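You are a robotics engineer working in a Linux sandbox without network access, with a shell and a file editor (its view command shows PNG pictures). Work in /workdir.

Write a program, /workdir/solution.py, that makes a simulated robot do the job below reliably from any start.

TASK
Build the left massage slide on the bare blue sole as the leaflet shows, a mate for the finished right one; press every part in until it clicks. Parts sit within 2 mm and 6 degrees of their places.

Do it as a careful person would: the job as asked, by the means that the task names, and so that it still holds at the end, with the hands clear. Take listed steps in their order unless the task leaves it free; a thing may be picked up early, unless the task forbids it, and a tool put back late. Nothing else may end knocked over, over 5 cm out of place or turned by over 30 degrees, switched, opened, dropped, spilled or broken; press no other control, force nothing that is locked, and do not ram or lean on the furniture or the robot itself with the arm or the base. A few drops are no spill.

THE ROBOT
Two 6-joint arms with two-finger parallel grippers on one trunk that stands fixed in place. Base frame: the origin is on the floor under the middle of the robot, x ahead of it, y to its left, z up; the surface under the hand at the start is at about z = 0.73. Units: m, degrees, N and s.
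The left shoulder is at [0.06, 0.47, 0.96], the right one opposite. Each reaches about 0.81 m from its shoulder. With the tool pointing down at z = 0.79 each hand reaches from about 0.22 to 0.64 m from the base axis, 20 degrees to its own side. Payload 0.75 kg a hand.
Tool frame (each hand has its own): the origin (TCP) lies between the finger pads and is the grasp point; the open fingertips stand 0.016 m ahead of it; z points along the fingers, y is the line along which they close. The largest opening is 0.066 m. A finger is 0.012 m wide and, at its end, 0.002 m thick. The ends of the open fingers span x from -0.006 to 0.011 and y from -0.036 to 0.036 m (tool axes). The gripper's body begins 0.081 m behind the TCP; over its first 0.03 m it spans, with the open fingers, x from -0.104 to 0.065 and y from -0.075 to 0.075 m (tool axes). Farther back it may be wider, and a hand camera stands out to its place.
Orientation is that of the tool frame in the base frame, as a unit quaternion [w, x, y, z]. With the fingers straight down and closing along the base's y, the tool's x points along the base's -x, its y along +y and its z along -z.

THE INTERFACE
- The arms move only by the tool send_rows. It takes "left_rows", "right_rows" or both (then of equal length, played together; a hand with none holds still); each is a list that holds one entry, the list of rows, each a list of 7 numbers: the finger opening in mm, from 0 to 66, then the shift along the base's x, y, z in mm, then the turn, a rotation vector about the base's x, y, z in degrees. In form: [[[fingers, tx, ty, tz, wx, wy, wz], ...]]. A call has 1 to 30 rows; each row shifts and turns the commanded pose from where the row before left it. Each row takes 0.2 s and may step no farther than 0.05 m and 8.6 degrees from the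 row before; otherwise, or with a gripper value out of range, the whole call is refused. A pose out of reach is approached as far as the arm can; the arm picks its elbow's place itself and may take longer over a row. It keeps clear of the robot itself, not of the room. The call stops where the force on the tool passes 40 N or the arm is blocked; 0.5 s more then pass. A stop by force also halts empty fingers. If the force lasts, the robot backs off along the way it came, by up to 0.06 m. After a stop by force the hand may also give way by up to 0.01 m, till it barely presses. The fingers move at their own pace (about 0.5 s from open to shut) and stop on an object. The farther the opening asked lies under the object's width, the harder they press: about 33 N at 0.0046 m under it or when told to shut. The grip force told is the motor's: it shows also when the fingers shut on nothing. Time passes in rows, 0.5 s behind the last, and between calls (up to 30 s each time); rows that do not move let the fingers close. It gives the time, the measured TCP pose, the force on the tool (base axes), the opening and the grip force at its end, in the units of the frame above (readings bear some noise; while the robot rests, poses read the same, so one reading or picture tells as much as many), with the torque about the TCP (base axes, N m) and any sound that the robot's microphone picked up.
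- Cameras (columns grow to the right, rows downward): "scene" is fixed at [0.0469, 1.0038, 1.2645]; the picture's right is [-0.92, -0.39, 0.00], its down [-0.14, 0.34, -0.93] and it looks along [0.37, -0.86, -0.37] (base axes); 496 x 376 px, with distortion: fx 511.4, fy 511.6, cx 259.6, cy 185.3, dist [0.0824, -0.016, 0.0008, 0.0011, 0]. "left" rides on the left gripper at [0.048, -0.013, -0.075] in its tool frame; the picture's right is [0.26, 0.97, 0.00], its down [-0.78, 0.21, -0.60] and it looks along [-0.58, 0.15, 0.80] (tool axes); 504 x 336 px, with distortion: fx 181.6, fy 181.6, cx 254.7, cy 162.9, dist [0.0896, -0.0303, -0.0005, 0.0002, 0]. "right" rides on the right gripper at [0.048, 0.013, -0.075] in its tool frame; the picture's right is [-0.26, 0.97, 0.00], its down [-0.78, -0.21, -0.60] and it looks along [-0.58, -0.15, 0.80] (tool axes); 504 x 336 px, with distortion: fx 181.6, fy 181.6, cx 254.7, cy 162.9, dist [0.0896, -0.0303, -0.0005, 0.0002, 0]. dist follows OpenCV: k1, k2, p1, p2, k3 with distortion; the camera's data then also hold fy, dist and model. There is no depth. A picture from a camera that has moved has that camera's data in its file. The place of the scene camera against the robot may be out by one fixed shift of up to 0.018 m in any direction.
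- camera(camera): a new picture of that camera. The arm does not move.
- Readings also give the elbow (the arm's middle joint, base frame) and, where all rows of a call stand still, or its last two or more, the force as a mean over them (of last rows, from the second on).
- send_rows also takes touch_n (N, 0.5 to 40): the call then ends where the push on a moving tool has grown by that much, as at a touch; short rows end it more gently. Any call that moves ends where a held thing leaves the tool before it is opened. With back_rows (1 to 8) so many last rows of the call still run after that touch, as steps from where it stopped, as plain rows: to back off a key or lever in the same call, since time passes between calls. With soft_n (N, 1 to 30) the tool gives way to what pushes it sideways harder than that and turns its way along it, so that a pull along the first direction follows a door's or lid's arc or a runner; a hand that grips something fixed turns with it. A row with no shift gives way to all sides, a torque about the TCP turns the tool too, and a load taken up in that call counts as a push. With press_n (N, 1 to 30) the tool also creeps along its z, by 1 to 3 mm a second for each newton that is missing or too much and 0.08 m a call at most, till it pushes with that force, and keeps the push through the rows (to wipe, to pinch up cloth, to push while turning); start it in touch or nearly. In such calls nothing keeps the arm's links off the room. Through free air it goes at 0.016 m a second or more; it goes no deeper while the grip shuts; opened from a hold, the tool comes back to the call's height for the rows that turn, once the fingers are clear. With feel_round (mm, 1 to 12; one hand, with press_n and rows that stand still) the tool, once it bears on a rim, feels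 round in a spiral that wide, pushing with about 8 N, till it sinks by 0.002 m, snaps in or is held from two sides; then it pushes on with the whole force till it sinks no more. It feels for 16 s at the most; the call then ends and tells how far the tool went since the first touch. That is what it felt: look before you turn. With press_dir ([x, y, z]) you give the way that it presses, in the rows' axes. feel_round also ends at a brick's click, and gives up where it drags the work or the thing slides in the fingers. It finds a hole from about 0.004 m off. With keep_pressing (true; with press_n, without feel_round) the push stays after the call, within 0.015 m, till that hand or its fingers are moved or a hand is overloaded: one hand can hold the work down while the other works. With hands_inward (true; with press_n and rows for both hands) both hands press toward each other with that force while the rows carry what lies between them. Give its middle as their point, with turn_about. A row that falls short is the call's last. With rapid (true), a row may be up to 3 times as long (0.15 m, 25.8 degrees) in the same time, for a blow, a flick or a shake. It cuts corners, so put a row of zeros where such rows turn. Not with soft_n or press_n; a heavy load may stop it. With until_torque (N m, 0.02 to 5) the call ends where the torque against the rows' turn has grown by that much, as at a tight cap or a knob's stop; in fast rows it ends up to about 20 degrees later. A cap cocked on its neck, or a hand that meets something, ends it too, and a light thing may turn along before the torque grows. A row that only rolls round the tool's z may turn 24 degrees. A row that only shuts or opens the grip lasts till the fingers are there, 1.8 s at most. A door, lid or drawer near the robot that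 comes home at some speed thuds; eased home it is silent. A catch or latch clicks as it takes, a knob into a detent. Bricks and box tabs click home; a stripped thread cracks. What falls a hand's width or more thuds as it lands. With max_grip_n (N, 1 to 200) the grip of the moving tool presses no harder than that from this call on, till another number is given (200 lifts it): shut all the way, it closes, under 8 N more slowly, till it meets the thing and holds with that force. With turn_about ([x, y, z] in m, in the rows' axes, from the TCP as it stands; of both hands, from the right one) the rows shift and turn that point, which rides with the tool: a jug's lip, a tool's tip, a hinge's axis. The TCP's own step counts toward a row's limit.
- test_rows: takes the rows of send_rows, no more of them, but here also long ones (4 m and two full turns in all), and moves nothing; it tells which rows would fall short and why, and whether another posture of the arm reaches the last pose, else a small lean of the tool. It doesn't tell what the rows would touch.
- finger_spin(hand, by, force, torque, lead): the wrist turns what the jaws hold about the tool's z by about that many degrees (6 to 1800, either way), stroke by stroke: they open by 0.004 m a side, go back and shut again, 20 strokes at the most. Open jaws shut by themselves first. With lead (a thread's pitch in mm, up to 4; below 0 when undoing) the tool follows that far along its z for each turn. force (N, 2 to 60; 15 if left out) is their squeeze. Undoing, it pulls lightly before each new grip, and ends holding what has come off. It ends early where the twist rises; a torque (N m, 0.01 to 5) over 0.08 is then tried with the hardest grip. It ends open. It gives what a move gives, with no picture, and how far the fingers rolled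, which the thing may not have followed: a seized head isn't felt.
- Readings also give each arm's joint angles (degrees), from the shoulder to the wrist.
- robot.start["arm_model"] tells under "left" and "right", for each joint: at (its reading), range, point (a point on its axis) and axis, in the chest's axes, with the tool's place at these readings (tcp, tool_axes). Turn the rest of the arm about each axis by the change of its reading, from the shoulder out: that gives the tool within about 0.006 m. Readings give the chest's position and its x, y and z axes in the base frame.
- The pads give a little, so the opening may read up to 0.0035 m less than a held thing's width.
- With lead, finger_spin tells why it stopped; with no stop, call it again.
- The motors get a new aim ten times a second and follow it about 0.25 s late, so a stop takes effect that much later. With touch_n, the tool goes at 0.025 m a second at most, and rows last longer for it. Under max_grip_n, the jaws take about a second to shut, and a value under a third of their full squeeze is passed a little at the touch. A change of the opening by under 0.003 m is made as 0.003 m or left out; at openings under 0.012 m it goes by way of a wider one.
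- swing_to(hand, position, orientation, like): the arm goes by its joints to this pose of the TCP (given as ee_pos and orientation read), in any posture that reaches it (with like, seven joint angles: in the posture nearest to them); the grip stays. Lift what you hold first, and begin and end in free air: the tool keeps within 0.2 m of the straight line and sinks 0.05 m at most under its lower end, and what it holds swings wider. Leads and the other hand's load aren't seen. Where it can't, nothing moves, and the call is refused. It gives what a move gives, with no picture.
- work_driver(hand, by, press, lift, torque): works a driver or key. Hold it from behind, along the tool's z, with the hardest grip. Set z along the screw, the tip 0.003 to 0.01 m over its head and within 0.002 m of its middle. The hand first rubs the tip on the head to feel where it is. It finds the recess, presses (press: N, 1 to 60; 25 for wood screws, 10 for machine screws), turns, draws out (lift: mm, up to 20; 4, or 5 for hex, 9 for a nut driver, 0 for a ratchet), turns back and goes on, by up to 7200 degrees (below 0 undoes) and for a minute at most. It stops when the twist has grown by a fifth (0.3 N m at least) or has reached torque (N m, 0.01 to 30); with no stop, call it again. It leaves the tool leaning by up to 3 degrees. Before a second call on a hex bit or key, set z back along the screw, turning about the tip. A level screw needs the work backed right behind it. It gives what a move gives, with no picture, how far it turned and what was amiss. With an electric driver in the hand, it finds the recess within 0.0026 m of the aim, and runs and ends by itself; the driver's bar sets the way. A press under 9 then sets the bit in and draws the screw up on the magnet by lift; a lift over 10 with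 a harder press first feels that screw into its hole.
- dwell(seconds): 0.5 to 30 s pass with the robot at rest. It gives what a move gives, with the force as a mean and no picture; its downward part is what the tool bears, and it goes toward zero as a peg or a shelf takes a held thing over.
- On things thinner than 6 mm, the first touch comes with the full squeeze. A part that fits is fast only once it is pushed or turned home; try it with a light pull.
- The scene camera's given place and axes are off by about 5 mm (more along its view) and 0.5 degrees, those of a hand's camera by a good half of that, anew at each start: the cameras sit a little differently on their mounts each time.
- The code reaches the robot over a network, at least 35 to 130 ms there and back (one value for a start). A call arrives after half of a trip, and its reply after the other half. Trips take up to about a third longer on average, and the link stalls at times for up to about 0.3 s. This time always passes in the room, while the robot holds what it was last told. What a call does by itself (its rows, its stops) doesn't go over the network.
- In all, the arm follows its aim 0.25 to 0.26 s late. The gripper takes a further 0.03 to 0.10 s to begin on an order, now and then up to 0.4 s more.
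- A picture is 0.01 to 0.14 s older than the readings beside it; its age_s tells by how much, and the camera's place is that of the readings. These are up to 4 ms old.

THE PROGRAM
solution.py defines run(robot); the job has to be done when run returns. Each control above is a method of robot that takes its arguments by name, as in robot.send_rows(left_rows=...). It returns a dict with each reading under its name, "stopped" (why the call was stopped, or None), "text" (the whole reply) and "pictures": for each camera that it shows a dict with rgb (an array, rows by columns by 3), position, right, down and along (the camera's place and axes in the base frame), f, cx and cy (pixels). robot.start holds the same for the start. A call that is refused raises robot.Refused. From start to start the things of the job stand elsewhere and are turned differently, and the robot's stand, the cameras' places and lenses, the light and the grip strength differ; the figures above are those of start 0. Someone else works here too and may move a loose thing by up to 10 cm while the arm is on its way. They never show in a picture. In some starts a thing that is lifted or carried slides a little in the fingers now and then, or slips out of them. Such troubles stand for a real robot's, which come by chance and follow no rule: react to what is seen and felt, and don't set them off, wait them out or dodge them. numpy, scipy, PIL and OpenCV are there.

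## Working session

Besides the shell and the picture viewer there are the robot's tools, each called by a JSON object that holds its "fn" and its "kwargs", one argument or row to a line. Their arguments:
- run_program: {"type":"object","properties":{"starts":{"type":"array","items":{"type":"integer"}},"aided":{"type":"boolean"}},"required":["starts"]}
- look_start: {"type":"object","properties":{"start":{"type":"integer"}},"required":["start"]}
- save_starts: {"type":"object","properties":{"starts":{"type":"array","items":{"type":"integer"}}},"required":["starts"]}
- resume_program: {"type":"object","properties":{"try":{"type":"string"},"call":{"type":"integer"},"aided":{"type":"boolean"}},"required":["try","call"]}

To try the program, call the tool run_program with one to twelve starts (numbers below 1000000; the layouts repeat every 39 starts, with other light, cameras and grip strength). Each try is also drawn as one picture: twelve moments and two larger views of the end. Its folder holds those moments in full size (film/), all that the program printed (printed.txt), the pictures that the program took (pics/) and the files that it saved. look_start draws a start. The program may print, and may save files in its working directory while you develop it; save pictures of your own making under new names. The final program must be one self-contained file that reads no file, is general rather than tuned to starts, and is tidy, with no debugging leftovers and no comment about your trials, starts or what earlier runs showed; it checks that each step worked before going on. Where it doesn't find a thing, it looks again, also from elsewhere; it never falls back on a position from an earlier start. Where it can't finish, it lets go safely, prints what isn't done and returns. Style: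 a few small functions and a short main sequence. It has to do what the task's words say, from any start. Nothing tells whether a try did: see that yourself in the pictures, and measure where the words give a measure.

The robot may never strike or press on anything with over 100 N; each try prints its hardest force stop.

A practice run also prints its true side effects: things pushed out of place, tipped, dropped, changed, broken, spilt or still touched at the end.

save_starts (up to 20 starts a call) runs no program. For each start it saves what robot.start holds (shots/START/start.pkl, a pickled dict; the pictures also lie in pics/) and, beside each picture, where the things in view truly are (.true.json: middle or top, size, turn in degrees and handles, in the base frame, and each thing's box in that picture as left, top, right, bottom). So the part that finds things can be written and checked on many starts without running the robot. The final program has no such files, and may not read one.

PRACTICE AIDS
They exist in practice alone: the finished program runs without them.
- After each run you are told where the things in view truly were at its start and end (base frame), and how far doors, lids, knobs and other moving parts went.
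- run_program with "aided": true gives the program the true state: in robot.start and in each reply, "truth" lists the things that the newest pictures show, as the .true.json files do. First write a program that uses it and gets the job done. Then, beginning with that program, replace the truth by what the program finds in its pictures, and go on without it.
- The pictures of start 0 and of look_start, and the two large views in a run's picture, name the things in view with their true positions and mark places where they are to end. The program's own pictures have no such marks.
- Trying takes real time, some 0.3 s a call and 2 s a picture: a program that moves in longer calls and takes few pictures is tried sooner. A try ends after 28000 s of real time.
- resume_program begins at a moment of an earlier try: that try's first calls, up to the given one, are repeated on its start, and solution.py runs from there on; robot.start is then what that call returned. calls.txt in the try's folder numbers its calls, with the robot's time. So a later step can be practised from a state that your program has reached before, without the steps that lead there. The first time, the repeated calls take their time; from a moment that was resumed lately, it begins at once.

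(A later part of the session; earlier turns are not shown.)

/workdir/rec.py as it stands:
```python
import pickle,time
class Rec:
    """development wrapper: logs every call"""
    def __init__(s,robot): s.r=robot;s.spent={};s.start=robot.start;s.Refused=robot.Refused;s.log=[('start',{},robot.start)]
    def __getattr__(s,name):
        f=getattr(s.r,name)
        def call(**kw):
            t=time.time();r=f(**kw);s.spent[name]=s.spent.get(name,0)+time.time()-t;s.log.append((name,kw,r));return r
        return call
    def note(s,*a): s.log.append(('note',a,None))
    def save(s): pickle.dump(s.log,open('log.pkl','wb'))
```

```bash
cd /workdir && wc -l sol.py harness.py && sed -n 1,420p sol.py
```

```text
  864 sol.py
   81 harness.py
  945 total
from collections import namedtuple
from itertools import product

import cv2
import numpy as np
from scipy.interpolate import CubicSpline
from scipy.spatial.distance import cdist
from scipy.spatial.transform import Rotation

inv, norm = np.linalg.inv, np.linalg.norm
TABLE, OVERHEAD = 730, 835


# ---------------------------------------------------------------- poses

def pose(shift=(0, 0, 0), turn=(0, 0, 0)):
    T = np.eye(4)
    T[:3, :3] = cv2.Rodrigues(np.radians(np.array(turn, float)))[0]
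    T[:3, 3] = shift
    return T


def flat(x, y, z, yaw=0):
    return pose((x, y, z), (0, 0, yaw))


def pointing_down(x, y, z, yaw, tilt):
    """A tool pose whose fingers lean by tilt toward the heading yaw."""
    return flat(x, y, z, yaw) @ pose(turn=(0, 180 - tilt, 0))


def up(height):
    return pose((0, 0, height))


def apart(A, B):
    """The shift and the turn that take pose B to pose A."""
    return np.r_[A[:3, 3] - B[:3, 3], Rotation.from_matrix(A[:3, :3] @ B[:3, :3].T).as_rotvec(degrees=True)]


def yaw_of(T):
    return np.degrees(np.arctan2(T[1, 0], T[0, 0]))


def carry(T, points):
    return np.asarray(points, float) @ T[:3, :3].T + T[:3, 3]


# ---------------------------------------------------------------- shapes

def oblong(a, b, r, n=32):
    """A rectangle of half sizes a and b, grown by r with round corners."""
    t = (np.arange(n) + 0.5) * 2 * np.pi / n
    P = np.c_[np.cos(t), np.sin(t)]
    return r * P + np.sign(P) * (a, b)


def disc(r, x=0, y=0):
    return oblong(0, 0, r) + (x, y)


def level(outline, *heights):
    return np.vstack([np.c_[outline, np.full(len(outline), z)] for z in heights])


def along(loop, step):
    """Evenly spaced points on a closed polygon, and for each a point a little farther on."""
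    loop = np.vstack([loop, loop[:1]])
    s = np.r_[0, np.cumsum(norm(np.diff(loop, axis=0), axis=1))]
    at = np.arange(step / 2, s[-1], step)
    return [np.c_[tuple(np.interp(at + d, s, c) for c in loop.T)] for d in (0, 0.02)]


def smooth(loop):
    loop = np.vstack([loop, loop[:1]])
    s = np.r_[0, np.cumsum(norm(np.diff(loop, axis=0), axis=1))]
    return CubicSpline(s, loop, bc_type='periodic')(np.linspace(0, s[-1], 120, endpoint=False))


class Solid:
    """A one-coloured body: convex pieces, or a slab (outline, thickness) below z = 0; and the rims of its holes."""

    def __init__(self, colour, pieces=(), slab=None, holes=()):
        self.colour, self.pieces, self.slab, self.holes = colour, pieces or [level(slab[0], 0)], slab, holes
        self.corners = np.vstack(self.pieces)
        self.top = self.corners[:, 2].max()

    def loops(self, eye):
        """The outlines that are seen from the point eye."""
        if self.slab:
            outline, thickness = self.slab
            edge, ray = np.roll(outline, -1, 0) - outline, eye[:2] - outline
            return [np.c_[outline, -thickness * (edge[:, 1] * ray[:, 0] > edge[:, 0] * ray[:, 1])]]
        loops = []
        for piece in self.pieces:
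            rays = piece - eye
            ahead = rays.mean(0)
            plane = rays @ np.linalg.svd([ahead])[2][1:].T / (rays @ ahead)[:, None]
            loops.append(piece[cv2.convexHull(plane.astype(np.float32), returnPoints=False)[:, 0]])
        return loops


def pegged(solid, r, length, *places):
    return Solid(solid.colour, solid.pieces + [level(disc(r, x), -length, 0) for x in places])


def sunk(solid, depth=0):
    """What stands out of a surface at this height."""
    return Solid(solid.colour, [np.maximum(p, (-999, -999, depth)) for p in solid.pieces if p[:, 2].max() > depth], holes=solid.holes)


def pad(colour, a, r, height, top_r, top, bottom=0):
    return Solid(colour, [np.vstack([level(oblong(a, 0, r), bottom, height), level(oblong(a, 0, top_r), top)])])


def fivefold(colour, outline, height):
    return Solid(colour, [carry(flat(0, 0, 0, yaw), level(outline, 0, height)) for yaw in range(0, 360, 72)])


def strap(span, height):
    """An arched band with a tab under each foot and a hole in its top."""
    t = np.linspace(0, np.pi / 2, 7)
    sides = [np.r_[[[span + d, 0]], np.c_[14 + (span + d - 14) * abs(np.cos(t)) ** 1.08,
                                          13.7 + (height + d - 13.7) * np.sin(t) ** 1.08]] for d in (2.1, -2.1)]
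    outer, inner = (np.r_[side, side[::-1] * (-1, 1)] for side in sides)
    band = [np.array([[x, y, z] for x, z in (*outer[k:k + 2], *inner[k:k + 2]) for y in (-17, 17)])
            for k in range(len(outer) - 1)]
    tabs = [level(oblong(2.1, 12, 0, 4) + (x, 0), -8.8, 0) for x in (span, -span)]
    return Solid('pale', band + tabs, holes=[level(disc(3.3), height + 2.1)])


def fingers(gap, *pieces):
    return Solid('dark', [(np.array(p) + (0, gap / 2, 0)) * (1, side, 1) for p in pieces for side in (1, -1)])


FINGER = [[7.8, 0, 15.9], [7.8, 2.6, 15.9], [-1.7, 0, 15.7], [15.8, 18.1, -22], [-22.5, 5.7, -42]]
KNUCKLES = [[[18, 6, -31], [8, 24, -10], [27, 6, -39], [27, 27, -48], [33, 11, -61], [26, 27, -56], [-23, 4, -44], [-28, 45, -59]],
            [[27, 10, -50], [29, 21, -53], [27, 10, -75], [8, 8, -75], [-26, 9, -65], [-1, 40, -82], [-20, 4, -46], [-37, 13, -55]]]

STUDS = {colour: pegged(pad(colour, 0, 8.35, 7.6, 7.3, 9.4), 4, 8.6, 0) for colour in ('red', 'yellow', 'green')}
PEG_HOLES = [(x, y) for y in (-75, -44) for x in (-28, 0, 28)] + [(20, 50), (20, 20), (20, -10), (-17, 34), (-17, 6), (-19, -105), (13, -105)]
SOLE = Solid('blue', slab=(smooth(np.array([
    [-28.2, 121.3], [-38.3, 105.3], [-41.5, 82.9], [-40.9, 53.1], [-42.8, 22.9], [-50.7, -17.1], [-54.8, -53.2],
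    [-54.2, -82.9], [-44.8, -112.7], [-22.7, -130.3], [3.4, -132.6], [27.1, -125.3], [44.0, -106.9], [52.8, -81.1],
    [54.5, -47.7], [51.0, -12.2], [44.6, 27.4], [41.7, 63.2], [41.9, 87.2], [37.9, 106.7], [28.8, 120.6],
    [14.6, 126.9], [-3.8, 128.1]])), 9),
    holes=[level(disc(4.4, *hole), 0) for hole in PEG_HOLES] + [level(disc(24.5, 0, 92), 0)]
    + [level(oblong(2.55, 12.65, 0, 4) + (side * x, y), 0) for x, y in ((41, -16), (47, -62)) for side in (1, -1)])
BOARD = Solid('wood', slab=(along(oblong(95, 95, 5) + (25, -25), 2)[0], 12))
RIDGE = pegged(pad('purple', 18.25, 7.45, 8.4, 6.2, 9.4), 4, 8.6, -16, 16)
ARCH = pegged(pad('orange', 14, 12.8, 10.6, 11, 11), 4, 8.6, -14, 14)
CUSHION = pad('pale', 0, 24, 8.4, 21, 11, -9)
STAR = pegged(fivefold('orange', np.array([[-12.4, 0], [-6, 4.35], [3.7, 0], [-6, -4.35]]), 8.3), 3, 6.6, 0)
FLOWER = pegged(fivefold('pink', np.r_[disc(4.7, -7.07), [[0, 3], [0, -3]]], 8), 3, 6.6, 0)
LOW, TALL = strap(47, 41.4), strap(41.1, 56.8)


# ---------------------------------------------------------------- pictures

SHADES = dict(table=[(120, 134, 116), (76, 85, 73), (160, 174, 155)], wood=[(145, 113, 74), (90, 70, 44)],
              red=[(160, 54, 44), (100, 30, 20), (100, 44, 40)], yellow=[(175, 144, 37), (110, 85, 17), (135, 110, 40)],
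              green=[(60, 120, 60), (42, 82, 36), (58, 100, 62)],
              orange=[(185, 104, 41), (114, 59, 18), (140, 80, 52)], purple=[(112, 78, 134), (70, 46, 80)],
              pink=[(180, 107, 123), (105, 57, 61)], blue=[(53, 75, 110), (30, 43, 61), (100, 122, 155)], dark=[(32, 32, 30)],
              pale=[(205, 201, 189), (131, 131, 121), (145, 146, 142), (82, 84, 80)])
OVEREXPOSED = 252, 254, 242


def tint(rgb):
    log = np.log(np.asarray(rgb, np.float32) + 8)
    return np.stack([log[..., 0] - log[..., 1], log[..., 2] - log[..., 1], 0.25 * log.max(-1)], -1)


def white_balance(rgb):
    """The gains that give the table top its known shade."""
    t = tint(rgb)
    table = (abs(t[..., 0] + 0.13) < 0.11) & (abs(t[..., 1] + 0.14) < 0.12) & (rgb[..., 1] > 75)
    return SHADES['table'][0] / np.median(rgb[table], axis=0)


def sample(image, uv, outside=0):
    uv = uv.astype(np.float32)
    return cv2.remap(image, uv[..., 0], uv[..., 1], cv2.INTER_LINEAR, borderValue=outside)


class View:
    """A picture, the camera's pose, each pixel's share of each colour, and the pixels that the hand covers."""

    def __init__(self, picture, gains, camera, covers):
        self.lens, self.camera = picture, camera
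        self.rgb = (picture['rgb'] * gains).astype(np.float32)
        tints = tint(cv2.GaussianBlur(self.rgb, (0, 0), 0.5)).reshape(-1, 3)
        known = dict(SHADES, pale=SHADES['pale'] + [gains * OVEREXPOSED])
        far = np.array([cdist(tint(shades), tints).min(0) for shades in known.values()], np.float32)
        like = np.exp((far.min(0) - far) / 0.02)
        self.share = dict(zip(SHADES, (like / like.sum(0)).reshape(-1, *self.rgb.shape[:2])))
        self.hidden = np.pad(np.zeros(np.subtract(self.rgb.shape[:2], 2), np.uint8), 1, constant_values=255)
        self.cover(covers)

    def cover(self, covers):
        mask = np.zeros_like(self.hidden)
        for solid, T in covers:
            for loop in solid.loops(self.eye(T)):
                self.paint(mask, carry(T, loop), 255)
        self.hidden = self.hidden | cv2.dilate(mask, np.ones((7, 7), np.uint8))

    def eye(self, T):
        return carry(inv(T), self.camera[:3, 3])

    def pixels(self, points):
        lens, X = self.lens, carry(inv(self.camera), points)
        k1, k2, p1, p2, k3 = lens['dist']
        x, y = np.clip(X[..., :2] / np.maximum(X[..., 2:], 1), -1.6, 1.6).T
        r = x * x + y * y
        s = np.minimum(r, 3)
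        grow = 1 + s * (k1 + s * (k2 + s * k3))
        return np.stack([lens['f'] * (x * grow + 2 * p1 * x * y + p2 * (r + 2 * x * x)) + lens['cx'],
                         lens['fy'] * (y * grow + p1 * (r + 2 * y * y) + 2 * p2 * x * y) + lens['cy']]).T

    def paint(self, image, loop, value):
        cv2.fillPoly(image, [np.round(self.pixels(along(loop, 1)[0]) * 16).astype(np.int32)], value, shift=4)


def contour(view, T, model):
    """The visible outlines of a model at T: name, whether of a hole, points and their outward picture normals."""
    names = list(model)
    names[1:] = sorted(names[1:], key=lambda name: -norm(view.eye(T @ model[name][1] @ up(model[name][0].top))))
    label, outlines = np.zeros_like(view.hidden), []
    for number, name in enumerate(names, 1):
        solid, place = model[name]
        for hole, loops in enumerate((solid.loops(view.eye(T @ place)), solid.holes)):
            for loop in loops:
                view.paint(label, carry(T @ place, loop), 0 if hole else number)
                outlines.append((name, hole, number, carry(place, loop)))
    label |= view.hidden
    for name, hole, number, loop in outlines:
        points, ahead = along(loop, 1 if np.ptp(loop, axis=0).max() < 120 else 2.5)
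        uv = view.pixels(carry(T, points))
        tangent = view.pixels(carry(T, ahead)) - uv
        normal = tangent[:, ::-1] * (1, -1) / (norm(tangent, axis=1, keepdims=True) + 1e-9)
        normal *= np.sign(np.sum(normal * (uv - uv.mean(0)))) * (-1 if hole else 1)
        inner, outer = (sample(label, np.round(uv + k * normal)[None], 255)[0] for k in (-1.5, 1.8))
        keep = (inner == number) & (outer < number) & (norm(tangent, axis=1) > 0.004)
        if keep.any():
            yield name, hole, points[keep], normal[keep]


def find_edges(view, uv, normal, colour, hole, reach):
    """How far along each normal the colour ends (pixels), and whether it does."""
    t = np.arange(-reach - 2.5, reach + 2.6, 0.5)
    line = uv[:, None] + normal[:, None] * t[:, None]
    rgb, share = sample(view.rgb, line), sample(view.share[colour], line)
    if hole:
        lit = np.percentile(rgb[..., 2] * share, 80, axis=1)[:, None] + 1
        share = share * np.clip((rgb[..., 2] / lit - 0.55) / 0.3, 0, 1)
    drop = (share[:, 1:-9] + share[:, 2:-8] + share[:, 3:-7] - share[:, 7:-3] - share[:, 8:-2] - share[:, 9:-1]) / 3
    contrast = norm(rgb[:, 4:-6] - rgb[:, 6:-4], axis=2) / (rgb[:, 5:-5].max(2) + 20)
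    best = np.argmax((drop > 0.4) * drop * contrast * np.exp(-(t[5:-5] / reach) ** 2), axis=1)
    rows = np.arange(len(uv))
    near = rgb[rows[:, None], best[:, None] + np.arange(1, 10)]
    change = np.array([[-1, 0, 1]]) if hole else near[:, :2].mean(1) - near[:, -2:].mean(1)
    slope = np.maximum(-np.diff((near * change[:, None]).sum(2), axis=1), 0) ** 2 + 1e-9
    return t[best + 5] + slope @ np.arange(-1.75, 1.8, 0.5) / slope.sum(1), drop[rows, best] > 0.4


DEBUG = []
def fit(view, guess, model, free=(20, 20, 20, 5, 5, 5), reaches=(10, 6, 3, 2)):
    """Moves a model from a guessed pose onto the picture's edges. Gives the pose and, per solid, which points agree."""
    d, prior = np.zeros(6), 1 / np.square(free)

    def moved(d):
        return guess @ pose(d[:3], d[3:])

    for reach in reaches:
        found = []
        for name, hole, points, normal in contour(view, moved(d), model):
            uv = view.pixels(carry(moved(d), points))
            offset, seen = find_edges(view, uv, normal, model[name][0].colour, hole, reach)
            found.append(([name] * len(uv), points, normal, (uv * normal).sum(1) + offset, seen))
        if not found:
            return guess, {}
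        names, points, normal, edge, seen = map(np.concatenate, zip(*found))

        def miss(d):
            return edge - (view.pixels(carry(moved(d), points)) * normal).sum(1)

        for scale in reach / np.arange(2, 6):
            r = miss(d)
            J = np.array([(r - miss(d + e)) / 0.01 for e in np.eye(6) * 0.01])
            weighted = J * seen / (scale ** 2 + r ** 2) / 6
            d = d + np.linalg.solve(weighted @ J.T + np.diag(prior), weighted @ r - prior * d)
    agree = seen & (abs(miss(d)) < 1)
    DEBUG.append(dict(view=view, T=moved(d), points=points, seen=seen, r=miss(d), sd=np.sqrt(np.diag(inv(weighted @ J.T + np.diag(prior))))))
    return moved(d), {name: agree[names == name] for name in model if name in names}


def alone(solid):
    return {'it': (solid, np.eye(4))}


def support(agree):
    """The share of a model's visible outline that the picture bears out; little where little is visible."""
    return sum(a.sum() for a in agree.values()) / (sum(map(len, agree.values())) + 5)


def probes(solids, floor):
    """Points that lie inside some solids or on the table round them, by colour."""
    found, corners = {}, []
    for solid, place in solids:
        for piece in solid.pieces:
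            piece = carry(place, piece)
            corners.append(piece[:, :2])
            inside = piece[np.linspace(0, len(piece) - 1, 20 if solid.slab else 4).astype(int)]
            inward = piece.mean(0) - inside
            found.setdefault(solid.colour, []).extend(inside + inward * np.minimum(0.4, 7 / norm(inward, axis=1))[:, None])
    grown = (np.vstack(corners)[:, None] + disc(9)[::4]).reshape(-1, 2).astype(np.float32)
    ring = along(cv2.convexHull(grown)[:, 0], 1)[0]
    found['table'] = level(ring[::len(ring) // 20], floor)
    return {colour: np.array(points)[::1 + len(points) // 30] for colour, points in found.items()}


def search(view, model, guess, radius, turn):
    """The likeliest poses of a model that lies on the table, within a distance and a turn of a guess."""
    stance = pose(-guess[:3, 3]) @ guess
    colours = probes([(solid, stance @ place) for solid, place in model.values()], TABLE - guess[2, 3])
    spots = np.mgrid[-radius:radius + 1:7, -radius:radius + 1:7, 0:1].reshape(3, -1).T + guess[:3, 3]
    yaws, scores = np.arange(-turn, turn + 1, 10), 1
    for colour, points in colours.items():
        share = cv2.GaussianBlur(np.where(view.hidden, np.float32(0.5), view.share[colour]), (0, 0), 1.5)
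        turned = [(spots[:, None] + carry(flat(0, 0, 0, yaw), points)).reshape(-1, 3) for yaw in yaws]
        scores *= 0.1 + np.array([sample(share, view.pixels(p).reshape(len(spots), -1, 2), 0.5).mean(1) for p in turned])
    for _ in range(6):
        yaw, spot = np.unravel_index(scores.argmax(), scores.shape)
        if scores[yaw, spot] < 0.45 ** len(colours):
            break
        yield flat(*spots[spot], yaws[yaw]) @ stance
        scores[np.ix_(abs(yaws - yaws[yaw]) < 45, norm(spots - spots[spot], axis=1) < 30)] = 0


# ---------------------------------------------------------------- arms

JOINTS = [0, 1, 3, 4, 5, 6]
PLAY = np.array([0.17, 0.9, 0.2, 0.15, 0.1, 0.15])    # how far friction lets each joint trail its aim
HAND = np.mgrid[-104:66:13, -75:76:15, -111:-80:15].reshape(3, -1).T
GIVE = np.array([0.73, 0.2, 0.11, 1.2, 0.25, 0])        # degrees that each joint yields to 1 N m


class Arm:
    def __init__(self, robot, side):
        self.robot, self.side = robot, side
        model, chest = robot.start['arm_model'][side], np.array(robot.start['chest position'])
        self.at, axes = np.array(model['at'])[JOINTS], np.array(model['axis'])[JOINTS]
        self.axes = axes / norm(axes, axis=1, keepdims=True)
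        self.points = (np.array(model['point'])[JOINTS] + chest) * 1000
        self.home = pose((model['tcp'] + chest) * 1000, Rotation.from_matrix(np.transpose(model['tool_axes'])).as_rotvec(True))
        self.sign = 1 if side == 'right' else -1
        self.mount = flat(48, self.sign * 12.85, -74.5, 90 + self.sign * 14.83) @ pose(turn=(-36.62, 0, 0))
        self.gains = white_balance(robot.start['pictures'][side]['rgb'])
        self.opening, self.part, self.way, self.held, self.gripped = 66, None, None, None, None
        self.lead, self.clicks = np.zeros(6), 0
        self.read(robot.start)

    def forward(self, q):
        """The tool's pose at these joint angles, and its Jacobian."""
        T, axes, points = np.eye(4), [], []
        for axis, point, angle in zip(self.axes, self.points, q - self.at):
            axes.append(T[:3, :3] @ axis)
            points.append(carry(T, point))
            turn = pose(turn=axis * angle)
            turn[:3, 3] = point - carry(turn, point)
            T = T @ turn
        T = T @ self.home
        return T, np.c_[np.radians(np.cross(axes, T[:3, 3] - points)), axes].T

    def solve(self, target, q):
        for _ in range(25):
            T, J = self.forward(q)
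            step = np.linalg.solve(J, apart(target, T))
            q = q + step / max(1, abs(step).max() / 15)
            if abs(step).max() < 0.002:
                break
        return q

    def posture(self, tool):
        """Roughly the joint angles for a pose, elbow up and wrist unflipped."""
        x, y, z = wrist = carry(tool, (0, 0, -200)) - self.points[1]
        heading, rise, fold = np.degrees([np.arctan2(y, x), np.arcsin(z / norm(wrist)), np.arccos(min(norm(wrist) / 606, 1))])
        R = inv(flat(0, 0, 0, heading) @ pose(turn=(0, 90 - rise + fold, 0))) @ tool
        turn, bend, roll = np.degrees(np.arctan2([R[1, 2], norm(R[:2, 2]), R[2, 1]], [R[0, 2], R[2, 2], -R[2, 0]])).tolist()
        return np.array([self.sign * heading, 78.7 - rise - fold, 11.3 + 2 * fold, self.sign * turn, bend, self.sign * roll])

    def strain(self, tool):
        """How awkward a pose is for the arm: under 1 is at ease, over 10 out of reach."""
        reach = norm(carry(tool, (0, 0, -200)) - self.points[1])
        turn, bend, roll = abs(self.posture(tool)[3:])
        trunk = max(180 - carry(tool, HAND)[:, 0].min(), 0)
        return ((max(reach - 510, 0) / 45) ** 4 + max(reach - 590, 0) * 2 + (max(60 - bend, 0) / 22) ** 4 + max(bend - 115, 0)
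                + (turn / 50) ** 4 + (roll / 90) ** 2 + max(roll - 155, 0) + trunk)

    def read(self, reply):
        w, *v = reply[self.side + '_orientation']
        self.tool = pose(np.multiply(reply[self.side + '_ee_pos'], 1000), Rotation.from_quat([*v, w]).as_rotvec(True))
        self.q = self.solve(self.tool, np.array(reply[self.side + '_joint angles'])[JOINTS])
        self.gap = reply[self.side + '_finger_gap'] * 1000
        self.force = np.array(reply.get(self.side + '_mean force', reply[self.side + '_contact_force']))
        self.reply, self.clicks = reply, self.clicks + reply['text'].count('snap')

    def send(self, steps, **options):
        for first in range(0, len(steps), 30):
            rows = [[float(v) for v in (self.opening, *step)] for step in steps[first:first + 30]]
            self.read(self.robot.send_rows(**{self.side + '_rows': [rows]}, **options))
            if self.part and self.gap < max(self.way.width - 6, 1):
                raise Dropped(f'the {self.part.name} has slipped out')
            if self.reply['stopped']:
                break
        return self.reply

    def drive(self, goals, pace=35, **options):
        """Goes through joint angles: first takes up each joint's slack, then turns all evenly."""
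        q, aims, steps = self.q, [self.q + self.lead], []
```

```bash
cd /workdir && sed -n 420,1100p sol.py
```

```text
        q, aims, steps = self.q, [self.q + self.lead], []
        for goal in goals:
            self.lead = np.where(abs(goal - q) > 0.03, np.sign(goal - q) * PLAY, self.lead)
            aims += [q + self.lead, goal + self.lead]
            q = goal
        for number, ends in enumerate(zip(aims, aims[1:])):
            path = [self.forward(a)[0] for a in np.linspace(*ends, 7)]
            longest = max(max(norm(d[:3]) / (pace if number % 2 else 20), norm(d[3:]) / 7) for d in map(apart, path[1:], path))
            path = [self.forward(a)[0] for a in np.linspace(*ends, int(np.ceil(longest * 6)) + 1)]
            steps += map(apart, path[1:], path)
        return self.send(steps + [np.zeros(6)] * 2, **options)

    def follow(self, targets, pace=35, **options):
        return self.drive([self.solve(target, self.posture(target)) for target in targets], pace, **options)

    def travel(self, target):
        """Goes to a pose over the top: on the way, the shoulder keeps the hand and its load above everything."""
        points = np.vstack([HAND, (0, 0, 16)] + ([carry(self.held, self.part.solid.corners)] if self.part else []))

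        def low(q):
            return carry(self.forward(q)[0], points)[:, 2].min() < OVERHEAD

        goal = self.solve(target, self.posture(target))
        ends = np.array([self.q, goal])
        for end in ends:
            while low(end):
                end[1] -= 1
        while any(map(low, np.linspace(*ends, 7))):
            ends[:, 1] -= 1
        self.drive([*ends, goal])

    def nudge(self, target, held, pace=2):
        """A small move of what is held, by the wrist and a sinking shoulder: the other joints stick too much."""
        part, J = self.tool @ held, self.forward(self.q)[1]
        J[:3] += np.radians(np.cross(J[3:].T, part[:3, 3] - self.tool[:3, 3])).T
        miss, step = apart(target, part), np.zeros(6)
        miss[:3] = *0.7 * miss[:2], min(miss[2], 0)
        step[[1, 3, 4, 5]] = np.linalg.solve(J[np.ix_([0, 1, 2, 5], [1, 3, 4, 5])], miss[[0, 1, 2, 5]])
        step[1] = max(step[1], 0)
        return self.drive([self.q + step], pace)

    def push(self, force, rows=3):
        """Shifts the aim so that what the tool touches bears on it with about this force."""
        lever = np.degrees(self.forward(self.q)[1][:3]) / 1000
        step = apart(self.forward(self.q + GIVE * ((self.force - force) @ lever))[0], self.tool)
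        return self.send([step / rows] * rows + [np.zeros(6)] * 4)

    def relax(self):
        self.push(np.zeros(3))
        if norm(self.force) > 8:
            self.push(np.zeros(3))
        self.lead = np.zeros(6)

    def grip(self, opening, **options):
        self.opening = opening
        self.send([np.zeros(6)] * 4, **options)

    def look(self, *pieces):
        picture = self.robot.camera(camera=self.side)['pictures'][self.side]
        return View(picture, self.gains, self.tool @ self.mount, [(fingers(self.gap, *(pieces or (FINGER, *KNUCKLES))), self.tool)])

    def calibrate(self):
        """Finds the camera's true place on the hand from the outline of the open fingers."""
        view = self.look(*KNUCKLES)
        model = {'fingers': (fingers(self.gap, FINGER), inv(self.mount))}
        T, agree = fit(view, view.camera, model, (2, 2, 3, 0.6, 0.6, 0.6), (14, 14, 10, 8, 5, 3, 2))
        self.mount = self.mount @ inv(T) @ view.camera
        return support(agree)


# ---------------------------------------------------------------- things and parts

class Trouble(Exception):
    pass


class Dropped(Trouble):
    pass


class Thing:
    """What lies loose on the table, with the parts that sit on it. stances: the ways it may lie, the usual one first."""

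    def __init__(self, name, solid, zone, stances, aside=0, rival=None):
        self.name, self.model, self.pose = name, {name: (solid, np.eye(4))}, flat(*zone, 0) @ stances[0]
        self.stances, self.aside, self.rival, self.found = stances, aside, rival, False

    def settled(self, T):
        """The pose T, set down on the table."""
        stance = max(self.stances, key=lambda stance: stance[2, :3] @ T[2, :3])
        return flat(*T[:2, 3], 0, yaw_of(T)) @ stance

    def corners(self):
        return np.vstack([carry(self.pose @ place, solid.corners) for solid, place in self.model.values()])[::3]


# A grip: its yaw and offset on the part, its width, and the degrees that the part may swivel in it.
Way = namedtuple('Way', 'yaw x width swivel')
# rest: the place it is taken from; seat: its place on the sole; turns: the yaws that leave it alike;
# lead: how far it slides in; height: where the fingertips end on it.
Part = namedtuple('Part', 'name solid rest seat ways turns lead height')
ANY, HALF = range(0, 360, 10), (0, 180)


def stud(colour, place, x, y):
    rest = flat(dict(red=-50, yellow=0, green=50)[colour], place, 0)
    ways = [Way(yaw, 0, 17, 1) for yaw in ANY]
    return Part(f'{colour} stud at {x}, {y}', STUDS[colour], rest, flat(x, y, 0), ways, ANY, 9, 2.5)


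def oval(name, solid, rest, seat, width, length):
    ways = [Way(yaw, 0, width, 1) for yaw in HALF] + [Way(yaw + 90, 0, length, 7) for yaw in HALF]
    return Part(name, solid, rest, seat, ways, HALF, 9, 2.5)


def band(name, solid, y):
    return Part(name, solid, np.eye(4), flat(0, y, 0), [Way(yaw, 0, 34, 1) for yaw in HALF], HALF, 9, solid.top - 15)


def charm(name, solid, rest, on, x):
    ways = [Way(yaw + half, -x if half else x, 24, 2) for yaw in range(0, 360, 72) for half in HALF]
    return Part(name, solid, rest, on.seat @ up(on.solid.top), ways, [0], 7, 2)


HEEL = Part('heel cushion', CUSHION, np.eye(4), flat(0, 92, -2), [Way(yaw, 0, 48, 1) for yaw in ANY], ANY, 11, 5)
PADS = [oval('toe ridge', RIDGE, flat(85, -90, 0), flat(-3, -105, 0), 15, 52),
        oval('arch pad', ARCH, flat(100, 30, 0, 90), flat(-17, 20, 0, 90), 26, 54)]
ROWS = [stud('red', -50, 28, -75), stud('yellow', -50, 0, -75), stud('red', 0, -28, -75),
        stud('yellow', 0, 28, -44), stud('green', 50, 0, -44), stud('yellow', 50, -28, -44),
        stud('green', -50, 20, -10), stud('red', 50, 20, 20), stud('green', 0, 20, 50)]
STRAPS = [band('low strap', LOW, -62), band('tall strap', TALL, -16)]
CHARMS = [charm('flower', FLOWER, flat(-50, -100, 0), STRAPS[0], -2.2), charm('star', STAR, flat(0, -100, 0), STRAPS[1], -3.9)]
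PARTS = [HEEL] + PADS + ROWS + STRAPS + CHARMS

WORK_SPOT = flat(415, -45, 750, -90)    # where both arms reach the whole sole
FAR_SIDE = np.mgrid[605:720:20, -240:30:20, 760:821:30].reshape(3, -1).T    # the finished slide's room


# ---------------------------------------------------------------- looking

WIDE = (20, 14, 10, 6, 3, 2)


def overlook(arm, x, y, aside):
    """A pose from which the hand's camera sees the table round a point; with aside, slantwise from the right."""
    heading = np.degrees(np.arctan2(y - arm.points[1, 1], x - arm.points[1, 0])) + aside
    poses = [(abs(tilt - aside / 2) / 10, pointing_down(x, y, 745, heading, tilt) @ pose((50, 0, -260))) for tilt in range(0, 46, 5)]
    return min(poses, key=lambda option: option[0] + arm.strain(option[1]))[1]


def match(view, thing, guesses, radius, turn):
    """The best fit that a search of this picture turns up for a thing."""
    best = thing.pose, {}
    for guess in [found for guess in guesses for found in search(view, thing.model, guess, radius, turn)]:
        T, agree = fit(view, guess, thing.model, (15, 15, 10, 5, 5, 10), WIDE[1:])
        if support(agree) > support(best[1]) and norm(apart(T, thing.settled(T))[3:]) < 9:
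            if not thing.rival or support(fit(view, T, alone(thing.rival))[1]) < support(agree):
                best = T, agree
    return best


def find(arm, thing):
    x, y = thing.pose[:2, 3]
    for dx, dy, turn in (0, 0, 0), (70, 0, -20), (-70, 0, 20), (0, 70, 0), (0, -70, 0), (0, 0, -50):
        arm.travel(overlook(arm, x + dx, y + dy, thing.aside + turn))
        T, agree = match(arm.look(), thing, [flat(x, y, 0) @ stance for stance in thing.stances], 160, 180)
        if support(agree) > 0.72:
            thing.pose, thing.found = thing.settled(T), True
            return
    raise Trouble(f'the {thing.name} is not to be found')


def track(arm, view):
    """Corrects the pose of the part in the fingers: by a little, or by as much as it takes if it has slid."""
    pinch = flat(*carry(inv(arm.gripped), (3, 0, 10)), arm.way.yaw)
    guess, model = arm.tool @ arm.gripped @ pinch, {'it': (arm.part.solid, inv(pinch))}
    T, agree = fit(view, guess, model, (1.5, 0.6, 1.5, 0.5, 1.2, arm.way.swivel), (6, 4, 3, 2))
    if support(agree) < 0.85:
        slid, better = max((fit(view, up(-drop) @ guess, model, (2, 0.6, 4, 0.5, 6, 2 * arm.way.swivel), WIDE[2:]) for drop in (0, 5)),
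                           key=lambda found: support(found[1]))
        if support(better) > support(agree) + 0.15:
            T, arm.gripped = slid, inv(arm.tool) @ slid @ inv(pinch)
    arm.held = inv(arm.tool) @ T @ inv(pinch)
    view.cover([(arm.part.solid, arm.tool @ arm.held)])


def observe(arm, thing):
    """Takes a picture and corrects the pose of a thing, and of the part in the fingers."""
    view = arm.look()
    if arm.part:
        track(arm, view)
    T, agree = fit(view, thing.pose, thing.model, (20, 20, 10, 4, 4, 5), WIDE)
    if support(agree) < 0.75:
        T, agree = max((T, agree), match(view, thing, [thing.settled(thing.pose)], 42, 10), key=lambda found: support(found[1]))
    if support(agree) < 0.6:
        thing.found = False
        raise Trouble(f'the {thing.name} is not where it was')
    thing.pose = T


# ---------------------------------------------------------------- handling

def grasp(way, height, tilt):
    """The tool's pose on a part, with the fingertips ending at this height in the part's frame."""
    lift = 4.8 * abs(np.sin(np.radians(tilt))) + 2.5 * np.cos(np.radians(tilt))
    return flat(0, 0, 0, way.yaw) @ pointing_down(way.x, 0, height + lift, 0, tilt) @ pose((-3, 0, -13.5))


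def crowding(tool, obstacles):
    """How much some points are in the way of the gripper's body, on the scale of the arm's strain."""
    return (max(30 - cdist(carry(tool, HAND), obstacles).min(), 0) / 8) ** 3


def best_turn(arm, part, seat, grip):
    """Of the ways round that a part can be seated, the easiest for the arm: its strain and the part's pose."""
    return min(((arm.strain(T @ grip), T) for T in (seat @ flat(0, 0, 0, turn) for turn in part.turns)), key=lambda o: o[0])


def plan(arm, part, places, obstacles, seat=None):
    """The way to grip a part, and the tool's pose on it, that suit all these poses of the part and its seat best."""
    options = []
    for way, tilt in product(part.ways, range(-10, 41, 5)):
        grip = grasp(way, part.height, tilt)
        cost = ((tilt - 5) / 25) ** 2 + 1.5 * way.swivel + max(arm.strain(T @ grip) for T in places)
        if cost < min([60] + [option[0] for option in options]):
            cost += crowding(places[0] @ grip, obstacles) + (0 if seat is None else best_turn(arm, part, seat, grip)[0])
        options.append((cost, way, grip))
    cost, way, grip = min(options, key=lambda option: option[0])
    if cost > 60:
        raise Trouble(f'the {part.name} is out of reach')
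    return way, grip


def lower(arm, target, held):
    """Brings a frame that rides with the tool down to a pose in small steps, or until something bears."""
    for _ in range(12):
        above = (arm.tool @ held - target)[2, 3]
        if above < 0.8 or arm.force[2] > 6:
            break
        arm.nudge(up(max(above - 2.5, 0)) @ target, held)


def take(arm, thing, place, way, grip):
    """Closes the fingers on what sits at this place on a thing."""
    arm.opening, arm.way = min(way.width + 22, 66), way
    arm.travel(up(70) @ thing.pose @ place @ grip)
    planned = thing.pose
    for height in 30, 12, 4:
        observe(arm, thing)
        if norm(apart(thing.pose, planned)[:2]) > 45:
            raise Trouble(f'the {thing.name} has moved')
        arm.follow([up(height) @ thing.pose @ place @ grip], pace=height / 2)
    lower(arm, thing.pose @ place @ grip @ up(13), up(13))
    arm.grip(0)
    if not max(way.width - 5, 1) < arm.gap < way.width + 4:
        let_go(arm)
        raise Trouble(f'the grip on the {thing.name} missed')
    try:
        observe(arm, thing)
    except Trouble:
        let_go(arm)
        raise
    arm.held = arm.gripped = inv(arm.tool) @ thing.pose @ place


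def let_go(arm):
    arm.relax()
    arm.part = None
    arm.grip(min(arm.way.width + 9, 66))
    arm.follow([arm.tool @ up(-20), arm.tool @ up(-45)], pace=8)


def lift(arm, part, start):
    arm.part = part
    arm.follow([up(14) @ start @ inv(arm.held), up(40) @ start @ inv(arm.held)], pace=4)


def set_down(arm, target):
    arm.travel(up(40) @ target @ inv(arm.held))
    arm.follow([up(12) @ target @ inv(arm.held)], pace=6)
    lower(arm, up(-12) @ target, arm.held)
    let_go(arm)


def stand_up(arm, part, strap, obstacles):
    """Sets a fallen strap on its feet by one leg. Where the hand has no room to lean, it lays it elsewhere instead."""
    def awkward(tool):
        return arm.strain(tool) + crowding(tool, obstacles)

    way = Way(-90, -7, 5, 1)
    legs = [pose((side * (part.solid.corners[:, 0].max() - 2.1), 0, 3), (0, -8 * side, 0)) for side in (1, -1)]
    leg = min(legs, key=lambda leg: awkward(strap.pose @ leg @ grasp(way, -4, 50)))
    leaning = leg @ grasp(way, -4, 50)
    room = awkward(strap.pose @ leaning) < 12
    spots = [flat(x, y, 0, yaw) @ strap.stances[0 if room else 1]
             for x, y, yaw in product(range(340, 560, 70), range(-420, -200, 70), range(0, 360, 20))]
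    spot = min(spots, key=lambda T: awkward(T @ leaning) + max(90 - cdist([T[:3, 3]], obstacles).min(), 0))
    take(arm, strap, np.eye(4), way, leaning if room else leg @ grasp(way, -4, 85))
    lift(arm, part, strap.pose)
    set_down(arm, spot)
    strap.pose = spot


def enter(arm, seat):
    """Lowers the held part in small steps, keeping it over its seat. Whether it has slid in."""
    lead = arm.part.lead
    for _ in range(25):
        at = (inv(seat) @ arm.tool @ arm.held)[:3, 3]
        if at[2] < lead - 3.5 or arm.force[2] > 6.5:
            break
        lined_up = norm(at[:2]) < 0.8 or abs(at[2] - lead - 1.5) > 1.5
        arm.nudge(seat @ up(at[2] - max(1.2 * lined_up, (at[2] - lead - 2) / 2)), arm.held)
    return at[2] < lead - 3.5


def insert(arm, sole):
    """Slides the held part into its seat; where it meets a rim, it tries again a little to one side. Gives its place."""
    part = arm.part
    place = inv(sole.pose) @ best_turn(arm, part, sole.pose @ part.seat, inv(arm.held))[1]
    arm.travel(up(50) @ sole.pose @ place @ inv(arm.held))
    swivel = [(0, 0, sign * arm.way.swivel) for sign in (0.7, -0.7) if arm.way.swivel > 5]
    for ahead, aside, yaw in [(0, 0, 0)] * 2 + swivel + [(1.3, 0, 0), (-1.3, 0, 0), (0, 1.3, 0), (0, -1.3, 0), (2.5, 0, 0), (-2.5, 0, 0)]:
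        aim = place @ flat(*carry(flat(0, 0, 0, arm.way.yaw), (ahead, aside, 0)), yaw)
        for height in 16, 7:
            observe(arm, sole)
            arm.follow([sole.pose @ aim @ up(part.lead + height) @ inv(arm.held)], pace=height / 2)
        observe(arm, sole)
        if enter(arm, sole.pose @ aim):
            return place
        arm.follow([up(25) @ arm.tool], pace=4)
    raise Trouble(f'the {part.name} does not go in')


def press(arm, clicks):
    """Pushes down, harder and harder, until more clicks have been heard than these."""
    for force in 8, 14, 20, 26, 31, 35:
        arm.push(np.array([0, 0, force]))
        if arm.clicks > clicks:
            break
    return arm.clicks > clicks


def slide(arm, sole, handle, goal):
    """Slides the sole to a pose by one of its parts, in strokes that swing it round its heel."""
    place = sole.model[handle.name][1]
    for _ in range(5):
        heel = sole.settled(sole.pose) @ HEEL.seat
        left = apart(goal @ HEEL.seat, heel)
        if norm(left[:2]) < 15 and abs(left[5]) < 8:
            return
        share = 1 / np.ceil(abs(left[5]) / 62 + 0.01)
        path = [flat(*heel[:3, 3] + t * left[:3] * (share == 1), yaw_of(heel) + t * share * left[5]) @ inv(HEEL.seat) @ place
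                for t in np.linspace(0, 1, 7)]
        take(arm, sole, place, *plan(arm, handle, path[::3], FAR_SIDE))
        start = flat(*(sole.pose @ place)[:3, 3], yaw_of(sole.pose @ place))
        arm.follow([up(start[2, 3] - T[2, 3] + 4) @ T @ inv(start) @ arm.tool for T in path], pace=8)
        arm.push(np.array([0, 0, 4]))
        sole.pose = arm.tool @ arm.held @ inv(place)
        let_go(arm)
        observe(arm, sole)
    raise Trouble('the sole does not slide')


def persist(action, *arguments):
    """Runs an action again after a trouble, a few times."""
    for _ in range(7):
        try:
            return action(*arguments)
        except Trouble as trouble:
            print(f'{trouble}: trying again')
    return action(*arguments)


# ---------------------------------------------------------------- the job

class Job:
    def __init__(self, robot):
        self.left, self.right = Arm(robot, 'left'), Arm(robot, 'right')
        self.sole = Thing('sole', SOLE, (480, -110), [up(750)])
        self.board = Thing('board', BOARD, (500, 200), [up(742)])
        self.board.model.update({part.name: (sunk(part.solid), part.rest) for part in PADS + ROWS + CHARMS})
        standing_or_fallen = [up(739), pose((0, 0, 747), (90, 0, 0))]
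        self.loose = {HEEL.name: Thing(HEEL.name, CUSHION, (610, -320), [up(739)]),
                      STRAPS[0].name: Thing(STRAPS[0].name, LOW, (480, -340), standing_or_fallen, 60, TALL),
                      STRAPS[1].name: Thing(STRAPS[1].name, TALL, (530, -370), standing_or_fallen, 60, LOW)}
        self.home = None

    def park(self, arm):
        rest = pointing_down(300, -360 * arm.sign, 960, 0, 0)
        if norm(apart(rest, arm.tool)[:3]) > 50:
            arm.travel(rest)

    def use(self, arm, *things):
        """Gives an arm the table to itself, and has it find those of some things whose place is not known."""
        self.park(self.left if arm is self.right else self.right)
        for thing in things:
            if not thing.found:
                find(arm, thing)
        return arm

    def survey(self):
        self.left.calibrate()
        self.right.calibrate()
        self.use(self.right, self.sole, *reversed(self.loose.values()))
        self.home = self.sole.pose

    def move_sole(self, goal):
        handle = STRAPS[1]._replace(height=TALL.top - 10) if STRAPS[1].name in self.sole.model else HEEL
        slide(self.use(self.right, self.sole), self.sole, handle, goal)

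    def fetch(self, arm, part):
        source = self.loose.get(part.name, self.board)
        obstacles = np.vstack([FAR_SIDE] + [thing.corners() for thing in (self.sole, *self.loose.values()) if thing is not source])
        self.use(arm, source)
        while source.pose[2, 2] < 0.7:
            stand_up(arm, part, source, obstacles)
        take(arm, source, part.rest, *plan(arm, part, [source.pose @ part.rest], obstacles, self.sole.pose @ part.seat))
        lift(arm, part, source.pose @ part.rest)
        if source is self.board:
            del source.model[part.name]

    def mount(self, part):
        arm = self.right if part.name in self.loose else self.left
        self.use(arm, self.sole)
        off = apart(self.sole.pose, WORK_SPOT)
        if arm is self.left and (norm(off[:2]) > 45 or abs(off[5]) > 20):
            self.move_sole(WORK_SPOT)
        if not self.use(arm).part:
            self.fetch(arm, part)
        clicks = arm.clicks
        place = insert(arm, self.sole)
        clicked = press(arm, clicks)
        let_go(arm)
        self.sole.model[part.name] = sunk(part.solid, max(-part.seat[2, 3], 0)), place
        self.loose.pop(part.name, None)
        print('DONE' if clicked else 'NOCLICK', part.name)


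def run(robot):
    job = Job(robot)
    persist(job.survey)
    for part in PARTS:
        persist(job.mount, part)
    persist(job.move_sole, job.home)
    job.park(job.right)
```

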